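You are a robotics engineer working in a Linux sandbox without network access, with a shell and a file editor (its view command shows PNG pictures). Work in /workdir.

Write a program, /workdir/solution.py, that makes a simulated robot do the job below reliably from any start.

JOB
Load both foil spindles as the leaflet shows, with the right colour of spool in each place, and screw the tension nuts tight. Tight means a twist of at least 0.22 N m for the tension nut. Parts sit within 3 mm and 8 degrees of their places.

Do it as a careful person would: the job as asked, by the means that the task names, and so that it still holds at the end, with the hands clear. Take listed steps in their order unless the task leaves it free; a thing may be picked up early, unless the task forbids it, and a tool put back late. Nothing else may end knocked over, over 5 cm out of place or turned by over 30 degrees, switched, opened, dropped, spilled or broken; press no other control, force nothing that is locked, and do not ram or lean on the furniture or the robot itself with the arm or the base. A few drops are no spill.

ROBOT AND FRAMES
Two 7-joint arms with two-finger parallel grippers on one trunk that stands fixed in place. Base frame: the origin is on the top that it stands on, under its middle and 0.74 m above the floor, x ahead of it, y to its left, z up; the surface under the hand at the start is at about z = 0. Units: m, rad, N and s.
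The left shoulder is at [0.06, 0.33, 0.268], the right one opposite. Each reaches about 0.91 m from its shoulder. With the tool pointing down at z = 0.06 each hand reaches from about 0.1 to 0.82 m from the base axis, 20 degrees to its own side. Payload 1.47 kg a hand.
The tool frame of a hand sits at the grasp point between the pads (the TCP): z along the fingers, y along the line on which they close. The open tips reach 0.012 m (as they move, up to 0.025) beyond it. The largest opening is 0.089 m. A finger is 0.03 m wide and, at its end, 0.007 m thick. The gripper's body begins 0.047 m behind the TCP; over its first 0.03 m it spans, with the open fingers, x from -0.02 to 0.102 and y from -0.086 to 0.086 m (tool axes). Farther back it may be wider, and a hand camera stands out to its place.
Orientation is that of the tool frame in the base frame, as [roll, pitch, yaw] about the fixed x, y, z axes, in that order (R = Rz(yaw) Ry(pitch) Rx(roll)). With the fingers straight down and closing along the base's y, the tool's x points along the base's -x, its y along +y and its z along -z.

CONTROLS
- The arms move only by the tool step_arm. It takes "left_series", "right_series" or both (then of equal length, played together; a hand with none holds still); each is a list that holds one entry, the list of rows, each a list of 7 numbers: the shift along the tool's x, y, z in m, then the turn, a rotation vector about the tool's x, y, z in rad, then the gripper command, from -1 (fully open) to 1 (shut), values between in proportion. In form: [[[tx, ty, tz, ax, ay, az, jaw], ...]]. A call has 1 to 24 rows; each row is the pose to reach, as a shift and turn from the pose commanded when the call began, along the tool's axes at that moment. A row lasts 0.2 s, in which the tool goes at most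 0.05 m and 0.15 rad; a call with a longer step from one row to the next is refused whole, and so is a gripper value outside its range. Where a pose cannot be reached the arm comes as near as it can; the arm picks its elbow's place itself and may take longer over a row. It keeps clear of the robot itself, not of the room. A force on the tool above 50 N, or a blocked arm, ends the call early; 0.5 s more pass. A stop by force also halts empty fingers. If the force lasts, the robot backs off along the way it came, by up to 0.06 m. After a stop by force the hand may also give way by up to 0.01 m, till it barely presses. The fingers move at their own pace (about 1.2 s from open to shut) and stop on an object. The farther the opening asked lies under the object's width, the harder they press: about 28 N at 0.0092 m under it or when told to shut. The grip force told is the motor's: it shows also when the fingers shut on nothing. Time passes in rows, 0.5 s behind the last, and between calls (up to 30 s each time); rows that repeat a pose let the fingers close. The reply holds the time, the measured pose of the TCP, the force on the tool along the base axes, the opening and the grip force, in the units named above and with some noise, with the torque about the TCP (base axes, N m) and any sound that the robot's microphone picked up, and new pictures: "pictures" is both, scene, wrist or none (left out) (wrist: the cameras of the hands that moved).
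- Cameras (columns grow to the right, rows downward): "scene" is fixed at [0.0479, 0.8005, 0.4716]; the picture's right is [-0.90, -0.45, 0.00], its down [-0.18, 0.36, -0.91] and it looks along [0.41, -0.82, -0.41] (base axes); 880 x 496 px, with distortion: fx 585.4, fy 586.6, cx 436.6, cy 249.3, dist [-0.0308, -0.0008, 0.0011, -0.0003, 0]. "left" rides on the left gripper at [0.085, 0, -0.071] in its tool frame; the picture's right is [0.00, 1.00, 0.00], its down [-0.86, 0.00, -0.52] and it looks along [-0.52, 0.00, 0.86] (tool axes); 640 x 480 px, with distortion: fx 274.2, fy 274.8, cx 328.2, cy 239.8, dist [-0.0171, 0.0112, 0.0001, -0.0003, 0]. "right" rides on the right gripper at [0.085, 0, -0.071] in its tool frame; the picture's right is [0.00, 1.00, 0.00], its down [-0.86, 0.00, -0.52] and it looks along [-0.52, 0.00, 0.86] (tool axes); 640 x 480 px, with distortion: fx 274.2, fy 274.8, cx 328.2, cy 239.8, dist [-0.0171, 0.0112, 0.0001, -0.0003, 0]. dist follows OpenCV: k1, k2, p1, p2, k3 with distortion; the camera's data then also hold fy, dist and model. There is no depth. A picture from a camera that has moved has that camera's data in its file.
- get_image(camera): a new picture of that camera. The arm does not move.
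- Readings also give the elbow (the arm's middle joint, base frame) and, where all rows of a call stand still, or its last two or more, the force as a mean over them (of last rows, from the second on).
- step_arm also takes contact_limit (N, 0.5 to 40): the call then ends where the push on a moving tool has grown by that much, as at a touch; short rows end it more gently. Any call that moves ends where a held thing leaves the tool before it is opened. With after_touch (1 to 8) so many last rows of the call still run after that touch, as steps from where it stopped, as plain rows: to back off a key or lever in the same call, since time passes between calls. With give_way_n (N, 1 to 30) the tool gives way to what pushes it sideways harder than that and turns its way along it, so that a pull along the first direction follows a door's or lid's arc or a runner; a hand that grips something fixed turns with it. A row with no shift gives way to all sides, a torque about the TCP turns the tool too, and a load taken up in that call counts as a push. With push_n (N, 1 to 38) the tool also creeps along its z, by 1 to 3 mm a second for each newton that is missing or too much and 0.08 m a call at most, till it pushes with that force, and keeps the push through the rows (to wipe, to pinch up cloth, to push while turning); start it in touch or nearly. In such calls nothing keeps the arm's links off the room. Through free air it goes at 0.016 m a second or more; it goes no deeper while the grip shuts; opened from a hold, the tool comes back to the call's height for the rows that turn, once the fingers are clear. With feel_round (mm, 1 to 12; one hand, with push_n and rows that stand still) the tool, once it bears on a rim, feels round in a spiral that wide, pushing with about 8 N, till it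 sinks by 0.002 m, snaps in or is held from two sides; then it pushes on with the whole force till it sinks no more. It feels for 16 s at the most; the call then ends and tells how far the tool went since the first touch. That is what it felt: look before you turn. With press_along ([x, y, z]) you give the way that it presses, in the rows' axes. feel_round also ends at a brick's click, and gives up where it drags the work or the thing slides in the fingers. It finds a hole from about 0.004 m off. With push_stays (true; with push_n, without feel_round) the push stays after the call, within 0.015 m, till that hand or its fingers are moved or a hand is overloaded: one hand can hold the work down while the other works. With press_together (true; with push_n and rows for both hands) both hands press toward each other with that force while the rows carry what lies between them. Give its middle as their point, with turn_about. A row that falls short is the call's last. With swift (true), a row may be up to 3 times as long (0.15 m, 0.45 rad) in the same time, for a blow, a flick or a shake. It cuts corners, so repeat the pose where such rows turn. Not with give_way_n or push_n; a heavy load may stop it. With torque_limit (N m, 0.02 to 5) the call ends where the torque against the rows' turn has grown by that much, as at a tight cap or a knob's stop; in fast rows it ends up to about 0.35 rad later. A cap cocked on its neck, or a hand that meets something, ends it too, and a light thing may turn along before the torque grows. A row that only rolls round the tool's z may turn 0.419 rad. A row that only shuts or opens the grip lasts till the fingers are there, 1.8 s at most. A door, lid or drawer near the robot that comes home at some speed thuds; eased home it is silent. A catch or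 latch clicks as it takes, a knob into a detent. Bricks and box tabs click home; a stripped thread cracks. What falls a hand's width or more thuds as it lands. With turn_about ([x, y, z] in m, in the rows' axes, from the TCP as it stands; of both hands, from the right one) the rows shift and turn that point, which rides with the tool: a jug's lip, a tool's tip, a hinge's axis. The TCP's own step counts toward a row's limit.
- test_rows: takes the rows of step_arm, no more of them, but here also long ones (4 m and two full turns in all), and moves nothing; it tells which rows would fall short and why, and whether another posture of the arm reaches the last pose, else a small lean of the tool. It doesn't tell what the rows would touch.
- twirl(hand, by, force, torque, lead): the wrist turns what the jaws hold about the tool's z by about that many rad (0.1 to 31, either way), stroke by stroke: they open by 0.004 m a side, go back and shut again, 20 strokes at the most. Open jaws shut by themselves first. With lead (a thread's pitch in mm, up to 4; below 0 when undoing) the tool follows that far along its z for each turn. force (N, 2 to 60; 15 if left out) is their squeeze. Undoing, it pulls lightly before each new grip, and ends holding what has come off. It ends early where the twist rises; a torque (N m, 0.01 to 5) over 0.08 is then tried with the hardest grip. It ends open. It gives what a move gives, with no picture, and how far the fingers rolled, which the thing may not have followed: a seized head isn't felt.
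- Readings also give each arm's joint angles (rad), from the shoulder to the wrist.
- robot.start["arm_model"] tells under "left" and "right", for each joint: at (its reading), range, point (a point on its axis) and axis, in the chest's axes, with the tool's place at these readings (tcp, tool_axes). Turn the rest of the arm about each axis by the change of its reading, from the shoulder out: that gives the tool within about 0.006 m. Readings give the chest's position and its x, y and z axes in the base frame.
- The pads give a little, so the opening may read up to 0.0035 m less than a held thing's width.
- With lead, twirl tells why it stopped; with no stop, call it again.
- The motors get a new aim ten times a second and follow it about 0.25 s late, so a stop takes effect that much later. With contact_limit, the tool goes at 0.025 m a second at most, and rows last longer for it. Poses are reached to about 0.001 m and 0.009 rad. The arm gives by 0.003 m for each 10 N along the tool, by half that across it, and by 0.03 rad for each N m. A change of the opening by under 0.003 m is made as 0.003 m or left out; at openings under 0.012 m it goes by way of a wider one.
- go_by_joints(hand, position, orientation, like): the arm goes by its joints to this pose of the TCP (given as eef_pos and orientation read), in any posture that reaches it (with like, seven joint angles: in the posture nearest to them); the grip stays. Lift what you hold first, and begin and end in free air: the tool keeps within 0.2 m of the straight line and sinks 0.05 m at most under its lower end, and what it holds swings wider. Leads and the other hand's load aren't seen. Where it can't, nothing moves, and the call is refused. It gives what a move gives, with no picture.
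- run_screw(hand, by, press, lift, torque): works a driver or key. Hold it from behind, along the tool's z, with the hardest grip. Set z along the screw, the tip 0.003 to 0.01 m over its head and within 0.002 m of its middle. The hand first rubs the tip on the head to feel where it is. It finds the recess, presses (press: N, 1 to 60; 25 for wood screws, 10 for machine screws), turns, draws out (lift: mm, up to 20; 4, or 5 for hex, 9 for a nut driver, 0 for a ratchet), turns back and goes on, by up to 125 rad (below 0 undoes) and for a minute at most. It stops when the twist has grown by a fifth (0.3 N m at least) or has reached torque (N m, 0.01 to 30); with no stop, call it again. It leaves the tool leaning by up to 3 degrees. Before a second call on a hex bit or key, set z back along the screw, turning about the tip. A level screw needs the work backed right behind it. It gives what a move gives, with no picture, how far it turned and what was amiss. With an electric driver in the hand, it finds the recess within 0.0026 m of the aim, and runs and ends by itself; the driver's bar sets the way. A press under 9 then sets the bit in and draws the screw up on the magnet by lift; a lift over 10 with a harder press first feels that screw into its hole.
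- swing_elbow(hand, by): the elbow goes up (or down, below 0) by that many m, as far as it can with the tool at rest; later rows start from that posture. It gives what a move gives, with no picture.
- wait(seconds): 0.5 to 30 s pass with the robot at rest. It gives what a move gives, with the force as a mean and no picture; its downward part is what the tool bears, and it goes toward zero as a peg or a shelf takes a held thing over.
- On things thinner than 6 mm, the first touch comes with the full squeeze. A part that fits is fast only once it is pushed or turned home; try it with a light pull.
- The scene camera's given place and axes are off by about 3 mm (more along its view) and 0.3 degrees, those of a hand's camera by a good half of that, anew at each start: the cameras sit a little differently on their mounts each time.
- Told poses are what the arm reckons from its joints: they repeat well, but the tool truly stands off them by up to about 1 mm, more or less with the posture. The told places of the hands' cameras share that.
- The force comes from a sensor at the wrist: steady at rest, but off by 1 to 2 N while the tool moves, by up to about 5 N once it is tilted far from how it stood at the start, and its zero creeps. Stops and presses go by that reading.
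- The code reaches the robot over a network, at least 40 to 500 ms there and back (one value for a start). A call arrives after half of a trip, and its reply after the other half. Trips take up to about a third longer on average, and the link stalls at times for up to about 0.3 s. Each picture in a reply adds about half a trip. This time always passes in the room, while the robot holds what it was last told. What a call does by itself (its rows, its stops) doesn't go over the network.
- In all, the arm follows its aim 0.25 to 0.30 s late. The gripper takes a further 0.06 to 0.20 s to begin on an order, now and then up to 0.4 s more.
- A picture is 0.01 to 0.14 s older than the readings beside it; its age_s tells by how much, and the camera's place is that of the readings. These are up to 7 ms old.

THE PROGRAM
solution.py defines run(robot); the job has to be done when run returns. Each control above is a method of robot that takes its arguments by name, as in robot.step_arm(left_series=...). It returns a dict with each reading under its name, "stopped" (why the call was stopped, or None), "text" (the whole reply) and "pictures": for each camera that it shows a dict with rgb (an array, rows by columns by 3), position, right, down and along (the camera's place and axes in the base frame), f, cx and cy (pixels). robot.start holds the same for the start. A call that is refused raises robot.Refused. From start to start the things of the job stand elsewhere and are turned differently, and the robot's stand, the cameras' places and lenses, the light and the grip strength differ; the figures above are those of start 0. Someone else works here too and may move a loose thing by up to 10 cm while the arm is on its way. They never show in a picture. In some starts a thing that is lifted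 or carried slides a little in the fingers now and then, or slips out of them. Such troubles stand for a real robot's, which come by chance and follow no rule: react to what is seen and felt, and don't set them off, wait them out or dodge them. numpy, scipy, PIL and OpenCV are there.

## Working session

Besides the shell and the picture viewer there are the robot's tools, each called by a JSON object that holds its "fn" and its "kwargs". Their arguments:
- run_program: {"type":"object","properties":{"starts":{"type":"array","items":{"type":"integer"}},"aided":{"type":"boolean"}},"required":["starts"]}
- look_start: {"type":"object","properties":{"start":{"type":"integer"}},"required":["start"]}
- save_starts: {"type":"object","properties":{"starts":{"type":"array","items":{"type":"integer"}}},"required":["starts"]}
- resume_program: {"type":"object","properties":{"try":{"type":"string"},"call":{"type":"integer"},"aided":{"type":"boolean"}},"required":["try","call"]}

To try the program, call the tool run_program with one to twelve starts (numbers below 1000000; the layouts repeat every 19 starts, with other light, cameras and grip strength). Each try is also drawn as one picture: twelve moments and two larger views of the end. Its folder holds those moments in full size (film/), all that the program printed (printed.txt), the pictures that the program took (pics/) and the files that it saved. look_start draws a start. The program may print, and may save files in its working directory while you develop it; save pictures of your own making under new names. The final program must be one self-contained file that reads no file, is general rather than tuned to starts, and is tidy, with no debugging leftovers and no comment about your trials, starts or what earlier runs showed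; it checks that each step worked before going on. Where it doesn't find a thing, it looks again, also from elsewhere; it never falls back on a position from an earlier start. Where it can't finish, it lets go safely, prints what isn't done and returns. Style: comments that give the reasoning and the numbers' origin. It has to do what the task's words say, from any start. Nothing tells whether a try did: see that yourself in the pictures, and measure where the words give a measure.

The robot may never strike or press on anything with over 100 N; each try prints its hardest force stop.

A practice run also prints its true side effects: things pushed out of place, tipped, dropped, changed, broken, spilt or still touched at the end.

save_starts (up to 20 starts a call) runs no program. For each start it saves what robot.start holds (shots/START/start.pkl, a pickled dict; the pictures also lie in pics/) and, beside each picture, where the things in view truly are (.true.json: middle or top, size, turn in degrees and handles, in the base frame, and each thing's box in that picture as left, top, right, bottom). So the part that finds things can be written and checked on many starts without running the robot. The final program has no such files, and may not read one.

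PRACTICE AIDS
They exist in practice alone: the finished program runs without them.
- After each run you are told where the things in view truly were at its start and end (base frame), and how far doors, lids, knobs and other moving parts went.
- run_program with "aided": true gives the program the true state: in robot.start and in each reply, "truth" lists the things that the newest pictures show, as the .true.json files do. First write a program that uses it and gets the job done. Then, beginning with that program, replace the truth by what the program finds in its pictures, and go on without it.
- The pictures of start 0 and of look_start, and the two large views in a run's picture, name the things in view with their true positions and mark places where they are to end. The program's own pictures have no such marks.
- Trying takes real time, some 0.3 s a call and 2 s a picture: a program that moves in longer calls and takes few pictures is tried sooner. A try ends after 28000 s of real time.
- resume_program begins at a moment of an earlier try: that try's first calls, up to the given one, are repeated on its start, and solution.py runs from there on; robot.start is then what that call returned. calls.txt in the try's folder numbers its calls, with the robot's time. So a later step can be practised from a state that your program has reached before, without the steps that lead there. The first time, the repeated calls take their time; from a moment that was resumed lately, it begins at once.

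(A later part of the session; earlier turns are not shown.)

```bash
cd /workdir && ls && wc -l src/* && cat src/60_job*
```

```text
build.sh
dev
pics
runs
shots
solution.py
src
start0
  155 src/10_geometry.py
  200 src/20_things.py
  185 src/30_view.py
  212 src/35_find.py
  310 src/40_arm.py
  121 src/50_control.py
   71 src/55_holds.py
  533 src/60_job.py
 1787 total
# --------------------------------------------------------------------------------------
# The job
# --------------------------------------------------------------------------------------

# The leaflet's steps: what goes on the left and the right spindle, seen from the stand's
# front, and its tilt. The lower end cones point their hubs up, the upper ones down.
LEAFLET = ((DISC, DISC, 0), (CONE, CONE, 0), (GOLD, BLUE, 0), (DOUBLE, DOUBLE, 0),
           (RED, SILVER, 0), (CONE, CONE, np.pi), (SPRING, SPRING, 0), (NUT, NUT, 0))

HOVER = 0.06            # from this high the camera shows a part clear of the fingers
OVER_TIP = 0.015        # a part that has slid in the fingers still clears the spindle
LONGEST_FALL = 0.025    # a part may slide down the last bit of its spindle by itself
SEAT_TOLERANCE = 0.0025     # the arm is good to 1 mm, and so is the part's place in the hand
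TOUCH = 5               # newtons: well over the 2 N by which the force is off in a move
PUSH = 8                # enough to slide a part over the chamfers that centre it
SIDE_STIFFNESS = 2000   # newtons a metre, of a part in the soft pads against a spindle
LOOKOUT = 0.34          # the tool's height for a survey; the leaflet's top is at 0.27
NUT_START = 0.163       # the underside of a nut that is set on its stud
PITCH = 0.00125         # of the M8 stud
TRIES = 12              # per part; a move by somebody else or a set-down each cost one


@dataclass
class Seat:
    """The place of one part: its spindle, its tilt and the height of its middle."""
    kind: Kind
    spindle: int
    tilt: float
    height: float

    def __str__(self):
        return f"{self.kind.name} on the {('left', 'right')[self.spindle]} spindle"


def seats():
    """All places in the leaflet's order. Rims bear on rims, and hubs vanish in the spools."""
    tops = [Stand.TOP, Stand.TOP]
    for *kinds, tilt in LEAFLET:
        for spindle, kind in enumerate(kinds):
            low, high = np.sort(kind.rim * np.cos(tilt))
            yield Seat(kind, spindle, tilt, NUT_START + NUT.height / 2 if kind is NUT else tops[spindle] - low)
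            tops[spindle] += high - low


@dataclass
class Approach:
    """A way for an arm to come straight down to a place: `held` is the part in the tool
    frame, `place` its pose in the room, and `posture` the arm's at the top."""
    cost: float
    arm: Arm
    held: Part
    place: Pose
    posture: np.ndarray


class Job:
    def __init__(self, robot):
        self.robot, self.room = robot, Room()
        self.arms = [Arm(robot, side) for side in HANDS]
        self.rng = np.random.default_rng(0)
        self.parking = {}       # where each arm waits while the other works

    # ---- Getting about ----

    def other(self, arm):
        return self.arms[arm is self.arms[0]]

    def space(self, arm, hand, work=None, other_at=None):
        """The room for an arm. The other arm is taken to be parked unless told otherwise."""
        other = self.other(arm)
        centres, radii = other.chain.balls((self.parking[other] if other_at is None else other_at)[None],
                                           hand_balls(MAX_OPENING)[::3])
        shoulder = other.chain.shoulder
        trunk = [*MAST, Rod(shoulder * [1, 1, 0], shoulder, 0.08), Rod(shoulder - 0.09 * UP, shoulder + 0.06 * UP, 0.125)]
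        solids = [self.room.table.walls([shoulder, arm.chain.shoulder]), *self.room.obstacles(work)]
        return Space(arm.chain, hand, solids, trunk, (centres[0], radii), 0.08 if self.room.furnished else LOOKOUT)

    def present_space(self, arm):
        hand = hand_balls(arm.width)
        if arm.held:
            hand = np.r_[hand, [[*arm.held.pose.p, np.hypot(arm.held.kind.radius, arm.held.kind.height / 2)]]]
        return self.space(arm, hand, other_at=self.other(arm).joints)

    def travel(self, arm, goal):
        """Go to a posture on a free way. Where the robot refuses a leg or ends it in another
        posture, the rest is planned anew, in shorter legs."""
        for longest in (4.0, 1.5, 0.6):
            space = self.present_space(arm)
            way = space.route(arm.joints, goal, self.rng)
            if way is None:
                raise Trouble(f"no free way for the {arm.side} arm")
            for q in [q for a, b in zip([arm.joints, *way], way) for q in space.legs(a, b, longest)]:
                try:
                    arm.go(q)
                except self.robot.Refused:
                    break
                self.check_grip(arm)
                if arm.reply["stopped"]:
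                    raise Trouble(arm.reply["stopped"])
                if np.abs(arm.joints - q).max() > 0.5:
                    break
            else:
                return
        raise Trouble(f"the {arm.side} arm did not reach its posture")

    def park(self, arm):
        if np.abs(arm.joints - self.parking[arm]).max() > 0.2:
            self.travel(arm, self.parking[arm])

    def choose_parking(self, arm):
        """A folded posture with the fingers down, as far as can be from the stand and the
        other arm, without crowding a wall."""
        q = np.array([[q1, q2, 0, q4, 0, np.pi - q2 - q4, 0] for q1, q2, q4 in product(
            np.linspace(-1.6, 1.6, 17), (-0.3, -0.55, -0.8), (1.8, 2.0, 2.2, 2.4))])
        other, tools = self.other(arm), arm.chain.pose(q).p
        upright_arm = np.array([0, 0, 0, 0, 0, 0, 0.0])
        clearance = self.space(arm, hand_balls(MAX_OPENING), other_at=upright_arm).clearance(q)
        away = norm(tools - self.room.stand.p) + norm(tools - other.chain.shoulder)
        return q[np.argmax(30 * np.minimum(clearance, 0.02) + away - 9 * (tools[:, 2] < 0.25))]

    # ---- Looking ----

    def hiders(self, arm):
        other = self.other(arm)
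        return [*MAST, *arm.chain.column, *other.chain.column, *other.chain.hiders(other.joints)]

    def look(self, arm):
        """A picture from the hand, which also tells how a held part sits in the fingers."""
        view, held = arm.view(self.hiders(arm)), arm.held
        if held:
            # Its depth and tilt are known best from where it stood, so the picture only
            # corrects what lies across the line of sight, unless it fits clearly better
            # with the part slid along the pads or turned between them.
            pose, (x, y, z) = arm.pose @ held.pose, arm.pose.R.T
            across = unit(np.cross(y, pose.p - view.camera.p))
            match = fit_part(view, held.kind, pose, freedom([0.002 * across, 0.0007 * y]))
            for slide, swing in ((0.004, 0.07), (0.012, 0.35)):
                slid = fit_part(view, held.kind, pose, freedom([slide * x, 0.0007 * y, slide * z], [swing * y]))
                match = slid if slid.score > match.score + 0.1 else match
            if match.score > 0.3:
                held.pose = arm.pose.inverse() @ match.pose
            view.hiders.append(Part(held.kind, arm.pose @ held.pose).solid)
        return view

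    def survey_from(self, arm):
        view = self.look(arm)
        self.room.survey(view)
        self.room.watch(view)
        return view

    def lookouts(self, arm, places, worth):
        """Postures high over the table, each with the worth of what its camera would show."""
        space, shoulder = self.present_space(arm), arm.chain.shoulder
        for _ in range(50):
            spot = shoulder + self.rng.uniform(0.2, 0.62) * level(self.rng.uniform(-np.pi, np.pi))
            tool = Pose(np.r_[spot[:2], LOOKOUT], tool_axes(self.rng.choice(HEADINGS), self.rng.uniform(0, 0.7)))
            q = arm.chain.postures(tool)
            if len(q):
                effort = arm.chain.awkwardness(q) + 0.4 * np.abs(q - arm.joints).max(1)
                q = q[effort.argmin()]
                if space.clearance(q[None])[0] > 0.012:
                    view = View(self.robot.start["pictures"][arm.side], tool @ arm.mount,
                                Fingers.hiders(tool, arm.width) + self.hiders(arm))
                    yield worth[self.shown(view, places)].sum() / (3 + effort.min()), arm, q

    def shown(self, view, places):
        return view.shows(places, self.room.leaflet()) & (norm(places - view.camera.p) < SIGHT - 0.04)

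    def search(self, done, near=None, views=()):
        """Look from ever new places until `done`. Each is chosen to show as much as it can of
        what has been seen least, above all near a given point."""
        views = list(views)
        for _ in range(12):
            if done(views):
                return
            places = self.room.table.places(0.03, beyond=0.03).reshape(-1, 3)
            worth = 0.25 ** sum((self.shown(view, places) for view in views), np.zeros(len(places)))
            if near is not None:
                worth *= np.exp(-norm((places - near)[:, :2]) / 0.2)
            choices = [choice for arm in self.arms for choice in self.lookouts(arm, places, worth)]
            for _, arm, q in sorted(choices, key=lambda choice: -choice[0])[:4]:
                if self.present_space(arm).route(arm.joints, q, self.rng):
                    self.travel(arm, q)
                    views.append(self.survey_from(arm))
                    break

    def first_survey(self):
        """Find the table, the stand, the leaflet and all sixteen parts."""
        def done(views):
            parts = [part.kind for part in self.room.loose]
            return len(views) >= 6 and all(parts.count(kind) >= wanted.count(kind) for kind in KINDS)

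        wanted = [seat.kind for seat in seats()]
        self.search(done, views=[self.survey_from(arm) for arm in self.arms])
        if not self.room.furnished:
            raise Trouble("the stand or the leaflet was not found")
        self.parking = {arm: self.choose_parking(arm) for arm in self.arms}

    # ---- Planning ----

    def path(self, held, place):
        """The poses of the tool on its way to a place, and how far the part has yet to go
        from the last. That is straight down; a spindle is first looked at past the part."""
        tool, kind = place @ held.pose.inverse(), held.kind
        if self.room.spindle_at(place.p) is None:
            return (tool.shifted(HOVER * UP), tool), 0.0
        top = tool.shifted(max(Stand.TIP + OVER_TIP + kind.height / 2 - place.p[2], 0.025) * UP)
        fall = max(lowest_on_spindle(held, place) - place.p[2], 0.0)
        # The more the hand leans, the farther ahead the part hides what lies under it.
        back = (kind.radius + 0.005 + 0.02 * tool.R[2, 0]) * np.cross(tool.R[:, 1], UP)
        return (top.shifted(back), top, tool.shifted(fall * UP)), fall

    def work_space(self, arm, held, place):
        return self.space(arm, hand_balls(2 * held.kind.radius + SLACK), work=place.p)

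    def approach(self, arm, held, places, now, longest_fall=0.0):
        """The best way down to one of these places, or None."""
        if not places:
            return None
        paths, falls = zip(*(self.path(held, place) for place in places))
        if falls[0] > longest_fall:
            return None
        options = self.work_space(arm, held, places[0]).options(paths, now, need=0.004, enough=0.016)
        if not options:
            return None
        # A little chance in the choice, so that a second try differs from the first.
        cost, index, posture = min(options, key=lambda option: option[0] + self.rng.uniform(0, self.doubt))
        return Approach(cost + 20 * falls[0] + self.rng.uniform(0, self.doubt), arm, held, places[index], posture)

    def approach_seat(self, arm, held, seat, now):
        point = self.room.foot(seat.spindle) + seat.height * UP
        return self.approach(arm, held, ways_to_leave(held, point, seat.tilt), now, LONGEST_FALL)

    def approach_table(self, arm, held, tilt, now):
        """A way to set a part down in a free place that both arms reach well."""
        spots = self.room.table.places(0.02, beyond=-0.08).reshape(-1, 3)
        solids = [*MAST, *(each.chain.column[0] for each in self.arms), *self.room.obstacles()]
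        free = np.min([solid.distance(spots + z * UP) for solid in solids for z in (0, 0.1, 0.2)], 0)
        stretch = np.max([norm(spots - each.chain.shoulder * [1, 1, 0]) for each in self.arms], 0)
        merit = (3 * np.minimum(free, 0.09) - np.maximum(stretch, 0.5)
                 + self.rng.uniform(0, 0.05 * self.doubt, len(spots)))
        for _ in range(4):
            spot = spots[merit.argmax()]
            found = self.approach(arm, held, ways_to_leave(held, spot + held.kind.depth(tilt) * UP, tilt), now)
            if found:
                return found
            merit[norm(spots - spot) < 0.06] = -9
        return None

    @staticmethod
    def tilts_toward(seat):
        return sorted(seat.kind.rests(), key=lambda tilt: abs(tilt - seat.tilt))

    def best_pick(self, parts, tilt, onward):
        """The best way to take one of the parts such that `onward` finds a way to leave it."""
        best = None
        for part in parts:
            for held, places in ways_to_take(part, tilt):
                for arm in self.arms:
                    pick = self.approach(arm, held, places, arm.joints)
                    put = pick and (not best or pick.cost < best.cost) and onward(arm, held, pick.posture)
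                    if put and (not best or pick.cost + put.cost < best.cost):
                        best, pick.cost = pick, pick.cost + put.cost
                if best and best.cost < 1.5:    # easy postures with full clearance
                    return best
        return best

    def plan_pick(self, parts, seat):
        """Take a part so that it can go straight to its seat; failing that, so that it can
        be set down where the other arm reaches it, or turned nearer to the right way up."""
        pick = self.best_pick(parts, seat.tilt, lambda arm, held, q: self.approach_seat(arm, held, seat, q))
        for tilt in self.tilts_toward(seat):
            pick = pick or self.best_pick(parts, tilt, lambda arm, held, q: self.approach_table(arm, held, tilt, q))
        return pick

    # ---- Taking and leaving ----

    def check_grip(self, arm):
        if arm.held and not arm.grips(arm.held.kind):
            kind, arm.held, self.last_seen = arm.held.kind, None, arm.pose.p
            self.room.tumbled.add(kind)
            arm.set_opening(2 * kind.radius + SLACK)
            raise Trouble(f"the {kind.name} is not in the fingers")

    def go_over(self, approach):
        """Bring the hand to the top of an approach, and look from there."""
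        self.park(self.other(approach.arm))
        self.travel(approach.arm, approach.posture)
        return self.look(approach.arm)

    def confirm(self, arm, held, place):
        """The two ends of the way down to a place that has just been measured, if the arm
        can go that way from here."""
        path, fall = self.path(held, place)
        if self.work_space(arm, held, place).sweep(arm.joints[None], [path])[0] < 0 or fall > 1.2 * LONGEST_FALL:
            raise Trouble(f"the way down for the {held.kind.name} is not free")
        return path[-2:]

    def pick(self, approach):
        arm, held, place, room = approach.arm, approach.held, approach.place, self.room
        kind, self.last_seen = held.kind, place.p
        view = self.go_over(approach)
        # This close look replaces what was known of the part: somebody may have moved it.
        room.loose = [part for part in room.loose if norm(part.pose.p - place.p) > 0.01]
        room.watch(view)
        for part in room.loose:
            agree = part.pose.R[:, 2] @ place.R[:, 2]
            if part.kind is kind and norm(part.pose.p - place.p) < 0.015 and (
                    abs(agree) if kind.two_way else agree) > 0.9:
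                break
        else:
            raise Trouble(f"the {kind.name} is not as it was seen before")
        place = Pose(part.pose.p, turn_onto(place.R[:, 2], np.sign(agree) * part.pose.R[:, 2]) @ place.R)
        top, low = self.confirm(arm, held, place)
        arm.opening = 2 * kind.radius + SLACK
        arm.move(top)
        try:
            if not arm.move(low, step=0.005, contact_limit=TOUCH, pictures="wrist"):
                raise Trouble(f"the fingers met something over the {kind.name}")
            match = fit_part(self.look(arm), kind, place, on_table(0.006))
            if match.score < 0.3 or norm(match.pose.p - place.p) > 0.005:
                raise Trouble(f"the {kind.name} is no longer between the fingers")
            middle = arm.pose.into(match.pose.p) * [1, 0, 1]      # shutting centres it
            arm.set_opening(0)
            room.loose.remove(part)
            arm.held = Part(kind, Pose(middle, held.pose.R))
            self.check_grip(arm)
        finally:
            arm.move(top, step=0.02)
        self.check_grip(arm)

    def let_go(self, arm):
        kind, arm.held = arm.held.kind, None
        arm.set_opening(2 * kind.radius + SLACK)

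    def set_down(self, arm, tilts):
        """Leave the held part on the table, at the first of these tilts that can be done."""
        approach = next(filter(None, (self.approach_table(arm, arm.held, tilt, arm.joints) for tilt in tilts)), None)
        if not approach:
            raise Trouble(f"there is no place to set the {arm.held.kind.name} down")
        held, place = arm.held, approach.place
        self.room.watch(self.go_over(approach))
        if any(part.solid.distance(place.p) < held.kind.radius + 0.005 for part in self.room.loose):
            raise Trouble("the place for setting down is taken")
        top, low = self.confirm(arm, held, place)
        arm.move(top)
        try:
            arm.move(low.shifted(-0.001 * UP), step=0.005, contact_limit=TOUCH)
            self.check_grip(arm)
            self.let_go(arm)
            self.room.loose.append(Part(held.kind, place))
        finally:
            arm.move(top)

    def lower(self, arm, height):
        """Lead the held part down its spindle until the tool is at this height. Where it
        binds, the hand gives way to the side; where it then still makes no way, it has
        landed on the tip, the shaft's shoulder or a hub, and feels round for the way on."""
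        for _ in range(8):
            began = arm.pose.p[2]
            arm.shift((height - 0.001 - arm.aim.p[2]) * UP, step=0.005, contact_limit=PUSH)
            self.check_grip(arm)
            if arm.pose.p[2] < height + SEAT_TOLERANCE:
                return
            if arm.pose.p[2] < began - 0.002:
                arm.shift(np.clip(arm.read("contact_force") / SIDE_STIFFNESS, -1.5 * MM, 1.5 * MM) * [1, 1, 0])
                continue
            arm.move(rest=2, push_n=6, feel_round=4, press_along=(-UP @ arm.aim.R).tolist())
            self.check_grip(arm)
            if arm.pose.p[2] > began - 0.002:
                break
        raise Trouble(f"the {arm.held.kind.name} sticks {(arm.pose.p[2] - height) / MM:.0f} mm over its seat")

    def find_tip(self, view, spindle):
        """Where a spindle's tip is. The plate tells it within 3 mm, the tip itself better."""
        if not self.room.measure_stand(view):
            self.search(lambda views: views and self.room.measure_stand(views[-1]), near=self.room.stand.p)
            raise Trouble("the stand was not where it had been")
        tip = Pose(self.room.foot(spindle) + Stand.TIP * UP, np.eye(3))
        match = fit(view, Stud, tip, on_table(0.004), [part.solid for part in self.room.stacks[spindle]])
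        return (match.pose if match.score > 0.25 else tip).p

    def thread(self, approach, seat):
        """Put the held part on its spindle. Part and tip are measured in one picture, so
        most of the camera's and the arm's errors drop out."""
        arm, held = approach.arm, approach.held
        tip = self.find_tip(self.go_over(approach), seat.spindle)
        top, low = self.confirm(arm, held, Pose(np.r_[tip[:2], seat.height], approach.place.R))
        arm.settle(top.shifted(-0.009 * UP))
        try:
            self.check_grip(arm)
            self.lower(arm, low.p[2])
            self.let_go(arm)
        finally:
            arm.shift((top.p[2] - arm.aim.p[2]) * UP, rest=1, pictures="wrist")

    def seated(self, arm, seat):
        """Whether the hand's camera shows the part in its seat."""
        view, room = self.look(arm), self.room
        room.measure_stand(view)
        place = Pose(room.foot(seat.spindle) + seat.height * UP, attitude(0, seat.tilt))
        shaft = Rod(room.foot(seat.spindle), room.foot(seat.spindle) + Stand.TIP * UP, Stand.SHAFT)
        match = fit_part(view, seat.kind, place, freedom(np.diag([0.002, 0.002, 0.012])), [shaft])
        if match.score < 0.3 or abs(match.pose.p[2] - seat.height) > 0.006:
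            return False
        room.stacks[seat.spindle].append(Part(seat.kind, place))
        return True

    def fetch(self, seat):
        """Get a part for this seat into a hand. Parts that are the right way up come first."""
        def candidates():
            parts = [part for part in self.room.loose if part.kind is seat.kind]
            return [part for part in parts if abs(part.tilt - seat.tilt) < 0.1] or parts

        if not candidates():
            self.search(lambda views: candidates(), near=self.last_seen)
        if not candidates():
            self.room.tumbled.add(seat.kind)
            raise Trouble(f"no {seat.kind.name} is to be seen")
        approach = self.plan_pick(candidates(), seat)
        if not approach:
            self.search(lambda views: len(views) > 1, near=candidates()[0].pose.p)
            raise Trouble(f"no way to take the {seat.kind.name}")
        self.pick(approach)

    def load(self, seat):
        """One try at filling a seat, from whatever state the last try left."""
        if not any(arm.held for arm in self.arms):
            self.fetch(seat)
        arm = next(arm for arm in self.arms if arm.held)
        approach = self.approach_seat(arm, arm.held, seat, arm.joints)
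        if not approach:
            self.set_down(arm, self.tilts_toward(seat))
            raise Trouble(f"the {seat.kind.name} needs another grip")
        self.thread(approach, seat)
        if not self.seated(arm, seat):
            raise Trouble(f"the {seat} is not to be seen in its place")

    # ---- The nuts ----

    def approach_nut(self, held, point):
        """The way down to a nut that leaves the longest stroke for turning it."""
        places, best = ways_to_leave(held, point, 0), None
        paths = [self.path(held, place)[0][-2:] for place in places]
        for arm in self.arms:
            space = self.work_space(arm, held, places[0])
            options = space.options(paths, arm.joints, need=0.004, enough=0.016)[:12]
            if options:
                q, sink = np.array([option[2] for option in options]), paths[0][0].p[2] - paths[0][1].p[2]
                strokes = space.roll_room(q, 1, sink) + space.roll_room(q, -1, sink)
                for (cost, index, posture), stroke in zip(options, strokes):
                    cost += 12 / (stroke + 0.1) + self.rng.uniform(0, self.doubt)
                    if stroke > 0.7 and (not best or cost < best.cost):
                        best = Approach(cost, arm, held, places[index], posture)
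        if not best:
            raise Trouble("no room to turn the nut")
        return best

    def screw(self, seat):
        """Run a nut down its stud with a light grip, then tighten it with the full one."""
        nut = self.room.stacks[seat.spindle][-1]
        held = Part(NUT, Pose(np.array([0, 0, fingertip(2 * NUT.radius) - 0.005]), np.diag([1.0, -1, -1])))
        approach = self.approach_nut(held, nut.pose.p)
        arm = approach.arm
        view = self.go_over(approach)
        self.room.measure_stand(view)
        match = fit_part(view, NUT, nut.pose, on_table(0.003))
        if match.score < 0.3:
            raise Trouble("the nut is not to be seen on its stud")
        place = Pose(match.pose.p, approach.place.R)
        top, low = self.confirm(arm, held, place)
        space, width = self.work_space(arm, held, place), 2 * NUT.radius
        arm.opening = width + 0.011
        arm.move(top)
        try:
            if not arm.move(low, step=0.005, contact_limit=TOUCH):
                raise Trouble("the fingers met something over the nut")
            turned, free = 0.0, True
            while free and turned < 55:
                arm.roll(-space.roll_room(arm.joints[None], -1)[0], then=width - 0.0045)
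                before = arm.aim
                stroke = space.roll_room(arm.joints[None], 1)[0]
                if stroke < 0.5:
                    raise Trouble("no room to turn the nut")
                free = arm.roll(stroke, lead=PITCH, then=width + 0.011, torque_limit=0.15)
                turned += stroke if free else turn_vector(before.R.T @ arm.aim.R)[2] % (2 * np.pi)
            nut.pose = nut.pose.shifted(-turned * PITCH / (2 * np.pi) * UP)
            print("turned", turned)
            for torque in (0.33, 0.26):
                arm.set_opening(width + 0.011)
                arm.roll(-min(space.roll_room(arm.joints[None], -1)[0], 0.8), then=0)
                if not arm.roll(0.6, rate=0.025, torque_limit=torque):
                    break
            else:
                raise Trouble("the nut does not get tight")
        finally:
            arm.set_opening(width + SLACK)
            arm.shift((top.p[2] - arm.aim.p[2]) * UP, rest=1, pictures="wrist")

    # ---- All together ----

    def persist(self, step, seat):
        for attempt in range(TRIES):
            self.doubt = 0.05 + 0.4 * attempt
            try:
                return step(seat)
            except (Trouble, self.robot.Refused) as trouble:
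                print(f"{seat}: {trouble}")
        raise Trouble(f"gave up on the {seat}")

    def run(self):
        self.last_seen, self.doubt = None, 0.05
        todo = list(seats())
        try:
            self.first_survey()
            while todo:
                self.persist(self.load, todo[0])
                if todo[0].kind is NUT:
                    self.persist(self.screw, todo[0])
                todo.pop(0)
        except Trouble as trouble:
            print(f"Stopping: {trouble}. Not done: {', '.join(map(str, todo))}.")
        for arm in self.parking:
            try:
                if arm.held:
                    self.set_down(arm, arm.held.kind.rests())
                self.park(arm)
            except (Trouble, self.robot.Refused) as trouble:
                print(f"While clearing the {arm.side} hand: {trouble}")


def run(robot):
    Job(robot).run()
```

```bash
cd /workdir && cat src/50_control* src/55_holds*
```

```text
# --------------------------------------------------------------------------------------
# Driving an arm
# --------------------------------------------------------------------------------------

class Trouble(Exception):
    """A step did not work; the caller looks again and decides what to try next."""


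class Arm:
    """One arm: its latest readings, and moves given as poses in the base frame."""

    def __init__(self, robot, side):
        self.robot, self.side, self.reply = robot, side, robot.start
        chest = Pose(np.array(self.reply["chest position"]), np.transpose(self.reply["chest axes"]))
        self.chain = Chain(self.reply["arm_model"][side], chest)
        self.aim = self.pose            # rows count from the pose last commanded
        self.opening = MAX_OPENING      # the opening last commanded
        self.held = None                # the part in the hand, with its pose in the tool frame
        self.mounts = []                # measurements of the camera's pose in the tool frame
        self.table_tone = None          # how the table looks to this camera

    def read(self, name):
        return np.array(self.reply[f"{self.side}_{name}"], float)

    @property
    def pose(self):
        return Pose(self.read("eef_pos"),
                    Rotation.from_euler("xyz", self.read("orientation")).as_matrix())

    @property
    def joints(self):
        return self.read("joint angles")

    @property
    def width(self):
        return float(self.read("gripper_width"))

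    def grips(self, kind):
        """Whether the opening fits this kind; it may read 3.5 mm less, as the pads give."""
        return -4 * MM < self.width - 2 * kind.radius < 2 * MM

    def view(self, hiders):
        """The picture in the last reply, or else a new one, taken at rest."""
        if self.side not in (self.reply.get("pictures") or {}):
            self.move(rest=1, pictures="wrist")
        picture, tool = self.reply["pictures"][self.side], self.pose
        told = View(picture)
        if not self.mounts:
            fingers = np.median(pick_pixels(told.tones, told.project(tool.out(Fingers.FACES))[None])[0], 0)
            self.table_tone = told.common_tone(told.common_tone(fingers + TABLE_OVER_FINGERS, 0.05), 0.04)
        # The told place of the camera is about 2 mm off, too much for a 1 mm fit. The open
        # fingers show where it truly sits on the hand.
        if self.width > MAX_OPENING - MM or not self.mounts:
            fingers = fit(told, Fingers, tool, freedom(0.005 * tool.R.T), pull=0.01)
            self.mounts.append(fingers.pose.inverse() @ told.camera)
        return View(picture, tool @ self.mount, Fingers.hiders(tool, self.width) + hiders, self.table_tone)

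    @property
    def mount(self):
        return Pose(np.median([mount.p for mount in self.mounts], 0),
                    Rotation.from_matrix([mount.R for mount in self.mounts]).mean().as_matrix())

    def move(self, *targets, step=0.04, swing=0.13, rest=0, **options):
        """Go straight through the target poses, `step` metres and `swing` radians a row at
        most, and stand still for `rest` rows. Tells whether it got there unstopped."""
        poses, at = [], self.aim
        for target in targets:
            count = int(max(norm(target.p - at.p) / step,
                            norm(turn_vector(at.R.T @ target.R)) / swing)) + 1
            poses += [at.toward(target, k / count) for k in range(1, count + 1)]
            at = target
        poses += [at] * rest
        for first in range(0, len(poses), 24):
            rows = [(*self.aim.into(pose.p), *turn_vector(self.aim.R.T @ pose.R), self.opening)
                    for pose in poses[first:first + 24]]
            if not self.play(rows, **options):
                return False
        return True

    def play(self, rows, **options):
        """Run rows of a shift, a turn and an opening. Tells whether they ran unstopped."""
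        series = [[*map(float, row[:6]), float(1 - 2 * row[6] / MAX_OPENING)] for row in rows]
        self.reply = self.robot.step_arm(**{f"{self.side}_series": [series]}, **options)
        stopped, end = self.reply["stopped"], self.aim @ Pose(np.array(rows[-1][:3]), turn(rows[-1][3:6]))
        if not stopped and "push_n" not in options:
            self.aim, self.opening = end, rows[-1][6]
        elif stopped and "on the row's line" in stopped:
            way = unit(end.p - self.aim.p)
            self.aim = self.aim.shifted(way * (way @ (self.pose.p - self.aim.p)))
        else:
            self.aim = self.pose
        return not stopped

    def roll(self, angle, rate=0.4, lead=0.0, then=None, **options):
        """Roll about the tool's z, going ahead by `lead` a turn, and `then` set the opening."""
        angles = np.linspace(0, angle, int(abs(angle) / rate) + 2)[1:]
        rows = [(0, 0, lead * a / (2 * np.pi), 0, 0, a, self.opening) for a in angles]
        return self.play(rows if then is None else [*rows, (*rows[-1][:6], then)], **options)

    def shift(self, by, **options):
        return self.move(self.aim.shifted(by), **options)

    def settle(self, target):
        """Come down to a pose from just above it. The joints' friction leaves the tool up to
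        1 mm aside, so the last step makes up for that."""
        self.move(target.shifted(0.009 * UP), target.shifted(0.003 * UP), rest=1)
        self.move(target.shifted((self.aim.p - self.pose.p) * [1, 1, 0]))

    def set_opening(self, opening):
        self.opening = opening
        self.move(rest=1)

    def go(self, q):
        """Go to a posture by joints."""
        target = self.chain.pose(q)
        self.reply = self.robot.go_by_joints(
            hand=self.side, position=target.p.tolist(), like=q.tolist(),
            orientation=Rotation.from_matrix(target.R).as_euler("xyz").tolist())
        self.aim = self.pose if self.reply["stopped"] else target


# --------------------------------------------------------------------------------------
# Ways to hold a part
# --------------------------------------------------------------------------------------

# The fingers always close level, across a part's rim. The hand may lean: then a spindle
# passes in front of the gripper's body, and a part can be led much farther down it. Beyond
# -45 degrees the camera would meet the table, beyond 62 the plug box.
LEANS = np.radians([40, 0, 58, 20, 49, -30, -43])
LEAN_RANGE = np.radians([-45, 62])
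SLACK = 0.018       # the fingers open this much wider than the part


def end_tilt(slant, tilt):
    """A hold keeps its `slant`, the sum of the hand's lean and the part's tilt toward the
    same heading. Gives the sign of a tilt at which the hand's lean is usable, or None."""
    usable = [t for t in (tilt, -tilt) if LEAN_RANGE[0] < wrap(slant - t) < LEAN_RANGE[1]]
    return min(usable, key=lambda t: abs(wrap(slant - t)), default=None)


def slant_of(held):
    return np.arctan2(held.pose.R[0, 2], -held.pose.R[2, 2])


def design_hold(kind, slant, tilts):
    """The part in the tool frame, placed so that the pads cover its rim well (18 mm of it
    are enough) and no deeper than that needs, while their corners stay 1.5 mm over
    whatever bears the part at each of the tilts."""
    R, tip = np.diag([1, -1, -1]) @ turn([0, slant, 0]), fingertip(2 * kind.radius)
    middles = lattice(-0.04, 0.04, 0, 0.05, 0.5 * MM).reshape(-1, 3)[:, [0, 2, 1]]
    rim = middles[:, None] + np.linspace(*kind.rim, 20)[:, None] * R[:, 2]
    inside = np.minimum(PAD_HALF - MM - np.abs(rim[..., 0]), tip - rim[..., 2])
    covered = np.clip(inside / (4 * MM), 0, 1).mean(1) * np.ptp(kind.rim)
    merit = np.minimum(covered, 0.018) + 0.03 * middles[:, 2] - 0.005 * np.abs(middles[:, 0])
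    for tilt in tilts:
        up = R @ attitude(0, tilt)[2]
        corner = tip * up[2] - PAD_HALF * abs(up[0]) - middles @ up
        bearing = (kind.rim * np.cos(tilt)).min() if upright(tilt) else -kind.depth(tilt)
        merit[corner < bearing + 1.5 * MM] = -1
    return Part(kind, Pose(middles[merit.argmax()], R))


def ways_to_take(part, tilt):
    """Holds with which a part can be taken as it lies and brought to this tilt, each with
    the poses of the part's frame that fit the hold; a standing part has one per heading."""
    x, y, _ = part.pose.R[:, 2]
    forms = [(HEADINGS, part.tilt)]
    if not upright(part.tilt):
        forms = [([np.arctan2(y, x)], part.tilt), ([np.arctan2(-y, -x)], -part.tilt)]
        forms += [(heading, start + np.pi) for heading, start in forms if part.kind.two_way]
    for lean, (headings, start) in product(LEANS, forms):
        end = end_tilt(lean + start, tilt)
        if end is not None:
            yield (design_hold(part.kind, lean + start, (start, end)),
                   [Pose(part.pose.p, attitude(heading, start)) for heading in headings])


def ways_to_leave(held, point, tilt):
    """The poses in which a held part can be left at this point with this tilt."""
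    end = end_tilt(slant_of(held), tilt)
    return [] if end is None else [Pose(point, attitude(heading, end)) for heading in HEADINGS]


def lowest_on_spindle(held, place):
    """How low the middle of a part can be led before the hand nears the spindle's tip."""
    balls = hand_balls(2 * held.kind.radius)
    centres = (place @ held.pose.inverse()).out(balls[:, :3]) - place.p
    reach = balls[:, 3] + 6 * MM
    over = (norm(centres[:, :2]) < reach + Stand.SHAFT) & (balls[:, 2] < -0.05)    # not the fingers
    return Stand.TIP - (centres[:, 2] - reach)[over].min(initial=1.0)
```

```bash
cd /workdir && cat src/10_geometry.py src/20_things.py
```

```text
from dataclasses import dataclass
from functools import cached_property
from itertools import product

import cv2
import numpy as np
from scipy.spatial.transform import Rotation

MM = 0.001
UP = np.array([0.0, 0.0, 1.0])
HANDS = ("left", "right")
HEADINGS = np.radians(np.arange(0, 360, 15))


# --------------------------------------------------------------------------------------
# Geometry
# --------------------------------------------------------------------------------------

def norm(v):
    return np.sqrt(np.einsum("...i,...i", v, v))


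def unit(v):
    v = np.asarray(v, float)
    return v / np.maximum(norm(v), 1e-12)[..., None]


def level(heading):
    """The horizontal unit vector with this compass heading."""
    return np.array([np.cos(heading), np.sin(heading), 0.0])


def turn(rotvec):
    return Rotation.from_rotvec(rotvec).as_matrix()


def turn_vector(matrix):
    return Rotation.from_matrix(matrix).as_rotvec()


def turns_about(axis, angles):
    """Rotation matrices about one unit axis for a whole array of angles (Rodrigues)."""
    k = np.cross(np.eye(3), axis)
    angles = np.asarray(angles)[..., None, None]
    return np.eye(3) + np.sin(angles) * k + (1 - np.cos(angles)) * (k @ k)


def turn_onto(a, b):
    """The smallest rotation that takes direction a to direction b."""
    cross = np.cross(a, b)
    if norm(cross) < 1e-9:
        return np.eye(3) if a @ b > 0 else turn(np.pi * unit(np.cross(a, [0.6, 0.8, 0.0])))
    return turn(unit(cross) * np.arctan2(norm(cross), a @ b))


def wrap(angle):
    return (angle + np.pi) % (2 * np.pi) - np.pi


def upright(tilt):
    return abs(np.sin(tilt)) < 0.1


@dataclass
class Pose:
    """A frame: its origin p and the matrix R whose columns are its axes."""
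    p: np.ndarray
    R: np.ndarray

    def out(self, local):
        return np.asarray(local) @ self.R.T + self.p

    def into(self, points):
        return (np.asarray(points) - self.p) @ self.R

    def shifted(self, by):
        return Pose(self.p + by, self.R)

    def __matmul__(self, inner):
        return Pose(self.out(inner.p), self.R @ inner.R)

    def inverse(self):
        return Pose(-self.p @ self.R, self.R.T)

    def toward(self, other, share):
        swing = turn_vector(self.R.T @ other.R)
        return Pose(self.p + share * (other.p - self.p), self.R @ turn(share * swing))


def flat_pose(x, y, yaw, z=0.0):
    return Pose(np.array([x, y, z]), turns_about(UP, yaw))


def tool_axes(heading, lean):
    """Tool axes with the camera side facing `heading` and the fingers pointing `lean`
    away from straight down toward that same side, so that the camera is on top."""
    ahead = level(heading)
    x = np.cos(lean) * ahead + np.sin(lean) * UP
    z = np.sin(lean) * ahead - np.cos(lean) * UP
    return np.column_stack([x, np.cross(z, x), z])


@dataclass
class Box:
    pose: Pose
    half: tuple

    def distance(self, points):
        d = np.abs(self.pose.into(points)) - self.half
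        return norm(np.maximum(d, 0)) + np.minimum(d.max(-1), 0)

    def hides(self, eye, points):
        """Which of the points lie behind this box, seen from the eye (slab test)."""
        start = self.pose.into(eye)
        ray = self.pose.into(points) - start + 1e-12
        a, b = (self.half - start) / ray, (-start - self.half) / ray
        enter, leave = np.minimum(a, b).max(-1), np.maximum(a, b).min(-1)
        return np.maximum(enter, 0) < np.minimum(leave, 1)


class Walls(Box):
    """A box to stay inside of."""

    def distance(self, points):
        return -super().distance(points)


@dataclass
class Rod:
    """A flat-ended cylinder from a to b."""
    a: np.ndarray
    b: np.ndarray
    radius: float

    def distance(self, points):
        span = np.subtract(self.b, self.a)
        rel = points - np.add(self.a, self.b) / 2
        along = rel @ unit(span)
        side = np.sqrt(np.maximum(norm(rel) ** 2 - along ** 2, 0)) - self.radius
        end = np.abs(along) - norm(span) / 2
        inside = np.minimum(np.maximum(side, end), 0)
        return np.hypot(np.maximum(side, 0), np.maximum(end, 0)) + inside

    def hides(self, eye, points):
        """Which of the points lie behind this rod: the line of sight is tested where it
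        comes nearest to the axis between the two end planes."""
        span = np.subtract(self.b, self.a)
        start, ray, axis = eye - self.a, points - eye, unit(span)
        ends = (np.array([[0], [norm(span)]]) - start @ axis) / (ray @ axis + 1e-12)
        enter, leave = np.maximum(ends.min(0), 0), np.minimum(ends.max(0), 1)
        start, ray = np.cross(start, axis), np.cross(ray, axis)
        nearest = np.clip(-(ray @ start) / (norm(ray) ** 2 + 1e-12), enter, leave)
        return (enter < leave) & (norm(start + nearest[:, None] * ray) < self.radius)


# --------------------------------------------------------------------------------------
# The things of the job. Sizes are in mm, measured in close-up pictures.
# --------------------------------------------------------------------------------------

def lines(*pairs, spacing=2 * MM):
    """Edge samples along straight lines: rows of a point and the stretch it stands for."""
    samples = []
    for a, b in np.array(pairs, float):
        count = int(norm(b - a) / spacing) + 1
        along = a + (np.arange(count)[:, None] + 0.5) / count * (b - a)
        samples.append(np.c_[along, np.tile((b - a) / count, (count, 1))])
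    return np.concatenate(samples)


def lattice(x0, x1, y0, y1, pitch, z=0.0):
    x, y = np.mgrid[x0:x1 + 1e-9:pitch, y0:y1 + 1e-9:pitch]
    return np.stack([x, y, np.full_like(x, z)], -1)


def circle(radius, z):
    """Edge samples, about 2 mm apart, round the z axis."""
    count = int(np.pi * radius / MM) + 6
    a = np.arange(count) * 2 * np.pi / count
    return np.c_[radius * np.cos(a), radius * np.sin(a), np.full(count, z),
                 2 * np.pi * radius / count * np.c_[-np.sin(a), np.cos(a), 0 * a]]


class Kind:
    """A kind of part. All are turned shapes with a bore, given by the (radius, height)
    corners of their outer wall. Their own frame is in the middle, z along the bore."""

    def __init__(self, name, wall, bore, colours, mouth=None, core=None):
        self.name, self.bore, self.colours = name, bore * MM, colours
        self.radius, self.height = np.max(wall, 0) * MM
        self.wall = np.array(wall) * MM - [0, self.height / 2]
        self.two_way = np.allclose(self.wall, self.wall[::-1] * [1, -1])
        # The two ends of the widest stretch of wall: it is gripped, and it bears in a stack.
        self.rim = self.wall[self.wall[:, 0] > self.radius - MM, 1]
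        rings = [(r * MM, end * self.height / 2)
                 for r in (mouth or bore, core) if r for end in (-1, 1)]
        self.circles = np.concatenate([circle(r, z) for r, z in [*self.wall, *rings]])
        section = np.array([rings[-2], *self.wall, rings[-1]])
        self.skin = np.concatenate([circle(r, z)[:, :3] for r, z in (section[1:] + section[:-1]) / 2])

    def in_sight(self, eye, points):
        """Which points on the part are not hidden by the part itself."""
        steps = np.geomspace(0.5 * MM, 2 * self.radius, 12)[:, None, None]
        x, y, z = np.moveaxis(points + steps * unit(eye - points), -1, 0)
        r, outer = np.hypot(x, y), np.interp(z, self.wall[:, 1], self.wall[:, 0], 0, 0)
        return ~((r > self.bore + 0.1 * MM) & (r < outer - 0.1 * MM)).any(0)

    def edges(self, eye):
        """The rims and the two outlines of each wall that can be seen from the eye."""
        found = [self.circles]
        for (r0, z0), (r1, z1) in zip(self.wall, self.wall[1:]):
            if z1 > z0:
                graze = (r0 + (r1 - r0) * (eye[2] - z0) / (z1 - z0)) / max(norm(eye[:2]), MM)
                for side in (-1, 1) if abs(graze) < 1 else ():
                    out = level(np.arctan2(eye[1], eye[0]) + side * np.arccos(graze))
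                    found.append(lines((r0 * out + z0 * UP, r1 * out + z1 * UP)))
        found = np.concatenate(found)
        return found[self.in_sight(eye, found[:, :3])]

    def depth(self, tilt):
        """How far the part reaches below its middle when its axis is tilted from upright."""
        return (self.wall @ [abs(np.sin(tilt)), -np.cos(tilt)]).max()

    def rests(self):
        """The tilts at which it can lie: one for each side of its convex outline."""
        hull = cv2.convexHull(np.float32(np.r_[self.wall, self.wall * [-1, 1]] / MM))[:, 0]
        dr, dz = (np.roll(hull, -1, 0) - hull).T
        tilts = np.radians(np.unique(np.degrees(np.arctan2(np.abs(dz), dr)).round().astype(float)))
        return tilts[tilts < 1.6] if self.two_way else tilts


def spool(colour, height, looks):
    return Kind(f"{colour} spool", [(25, 0), (25, height)], 12.5, looks, core=15.5)


# Glossy parts also take on the paler colours listed after their own when they glare.
DISC = Kind("brake disc", [(19, 0), (19, 10)], 6.5, ("cork",))
CONE = Kind("end cone", [(21, 0), (20.7, 10), (12, 10), (10, 22)], 6.5, ("black", "grey"), mouth=7.2)
DOUBLE = Kind("double cone", [(10, 0), (12, 12), (21, 12), (21, 22), (12, 22), (10, 34)], 6.5,
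              ("white",), mouth=7.2)
GOLD, SILVER = spool("gold", 50, ("gold",)), spool("silver", 50, ("white", "grey"))
RED, BLUE = spool("red", 30, ("red",)), spool("blue", 30, ("blue",))
SPRING = Kind("tension spring", [(12, 0), (12, 20)], 6.5, ("green",))
NUT = Kind("tension nut", [(9, 0), (9, 6), (16.7, 6), (16.3, 16)], 4.2, ("brass", "white"), mouth=4.8)
KINDS = (DISC, CONE, DOUBLE, GOLD, SILVER, RED, BLUE, SPRING, NUT)


def attitude(heading, tilt):
    """Axes of a part whose own z is tilted from upright toward a heading."""
    return turns_about(UP, heading) @ turn([0, tilt, 0])


@dataclass(eq=False)
class Part:
    kind: Kind
    pose: Pose
    evidence: float = 0.0   # how much a picture showed of it (see Match)

    @property
    def tilt(self):
        return np.arccos(np.clip(self.pose.R[2, 2], -1, 1))

    @property
    def solid(self):
        return Rod(*self.pose.out(np.outer([-0.5, 0.5], self.kind.height * UP)), self.kind.radius)


class Stand:
    """The plate with its two spindles. Seen from the front, which is the edge with the
    yellow stripe, x points to the right."""
    HALF = np.array([0.120, 0.055])
    TOP, TIP = 0.016, 0.169     # heights of the plate and of the spindles' ends
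    SHAFT = 0.006               # a spindle's radius
    FEET = np.array([[-0.062, 0, 0], [0.062, 0, 0]])
    STRIPE = -0.051
    TEAL_MIDDLE, TEAL_LENGTH = TOP * UP, 0.24
    PATCHES = ((lattice(-0.11, 0.11, -0.03, 0.05, 0.02, TOP), ("teal",)),
               (lattice(-0.11, 0.11, STRIPE, STRIPE, 0.01, TOP), ("gold", "brass", "green")),
               (lattice(-0.035, 0.035, -0.042, -0.042, 0.002, TOP), ("white", "grey")),     # the label
               (lattice(-0.11, 0.11, -0.075, -0.075, 0.02), ("table",)),
               (lattice(-0.11, 0.11, 0.075, 0.075, 0.02), ("table",)))

    @classmethod
    def edges(cls, eye):
        """The plate's upper edges, and the lower ones on the sides that face the eye."""
        corners = np.c_[cls.HALF * [(-1, -1), (1, -1), (1, 1), (-1, 1)], np.full(4, cls.TOP)]
        pairs = []
        for a, b in zip(corners, np.roll(corners, -1, 0)):
            pairs.append((a, b))
            if np.cross(b - a, UP) @ (eye - a) > 0:
                pairs.append((a - cls.TOP * UP, b - cls.TOP * UP))
        pairs += [[(x, cls.STRIPE + y, cls.TOP) for x in (-0.116, 0.116)] for y in (-1.5 * MM, 1.5 * MM)]
        return lines(*pairs, spacing=4 * MM)


class Stud:
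    """The top of a spindle, with its frame on the tip. The polished metal mirrors what is
    around it, so only its flat end and its outline can be relied on."""
    RADIUS, LENGTH = 0.004, 0.020

    @classmethod
    def edges(cls, eye):
        across, shoulder = unit(np.cross(eye, UP)), circle(Stand.SHAFT, -cls.LENGTH)
        shoulder = shoulder[(shoulder[:, :2] @ eye[:2] < Stand.SHAFT ** 2)
                            & ~Rod(-cls.LENGTH * UP, 0 * UP, cls.RADIUS).hides(eye, shoulder[:, :3])]
        sides = [side * radius * across - np.outer(ends, UP) for side in (-1, 1) for radius, ends in (
            (cls.RADIUS, (0, 0.8 * cls.LENGTH)), (Stand.SHAFT, (cls.LENGTH, 2 * cls.LENGTH)))]
        return np.r_[circle(3.5 * MM, 0), circle(3.9 * MM, -0.4 * MM), shoulder, lines(*sides)]


class Leaflet:
    """The sloping board. Its frame is under the middle of its lower edge, x to the right."""
    SLOPE = turn([np.radians(55), 0, 0])
    HALF_WIDTH, LENGTH = 0.21, 0.325
    PANEL = np.array([(0.056, 0.013, 0), (0.195, 0.013, 0), (0.195, 0.076, 0), (0.056, 0.076, 0)]) @ SLOPE.T
    TEAL_MIDDLE, TEAL_LENGTH = PANEL.mean(0), 0.139
    PATCHES = ((lattice(0.065, 0.19, 0.021, 0.07, 0.012) @ SLOPE.T, ("teal",)),
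               (lattice(-0.2, 0.05, 0.008, 0.008, 0.01) @ SLOPE.T, ("white", "grey")),
               (lattice(-0.2, 0.2, 0.09, 0.3, 0.04) @ SLOPE.T, ("white", "grey")),
               (lattice(-0.2, 0.2, -0.015, -0.015, 0.02), ("table",)))

    @classmethod
    def edges(cls, eye):
        """The board's outline and the dark panel that shows the stand from above."""
        board = [(-1, 0, 0), (1, 0, 0), (1, 1, 0), (-1, 1, 0)] * np.r_[cls.HALF_WIDTH, cls.LENGTH, 0] @ cls.SLOPE.T
        return lines(*[(shape[k - 1], shape[k]) for shape in (board, cls.PANEL) for k in range(4)], spacing=6 * MM)

    @classmethod
    def solid(cls, pose):
        middle = pose @ Pose(cls.SLOPE @ [0, cls.LENGTH / 2, 0], cls.SLOPE)
        return Box(middle, (cls.HALF_WIDTH + 3 * MM, cls.LENGTH / 2 + 3 * MM, 4 * MM))


class Fingers:
    """The wide open fingers as the hand's own camera sees them, in the tool frame."""
    OUTLINE = np.array([[(14, 45, 11.1), (-14, 45, 11.1)], [(-15.3, 45, 9), (-15.3, 45, -22)],
                        [(14.7, 47.5, 11.6), (14.7, 51, 11.6)], [(14.7, 52.3, 9), (14.7, 52.3, -6)]]) * MM
    FACES = np.array([(15, y, z) for y in (-50, -48, 48, 50) for z in range(-28, 4)]) * MM

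    @classmethod
    def edges(cls, eye):
        return lines(*cls.OUTLINE, *cls.OUTLINE * [1, -1, 1], spacing=MM)

    @staticmethod
    def hiders(tool, opening):
        """Boxes for what the hand hides from its camera: pads, their backs, links, body."""
        half, tip = opening / 2 / MM, fingertip(opening) / MM
        boxes = [((0, 0, -80), (25, 58, 34))]
        for side in (-1, 1):
            boxes += [((0, side * (half + 4), tip - 20), (16, 4.5, 21)),
                      ((0, side * (half + 8), tip - 40), (16, 8, 25)),
                      ((0, side * (half + 14), tip - 60), (20, 14, 22))]
        return [Box(Pose(tool.out(np.multiply(middle, MM)), tool.R), np.multiply(half_size, MM))
                for middle, half_size in boxes]
```

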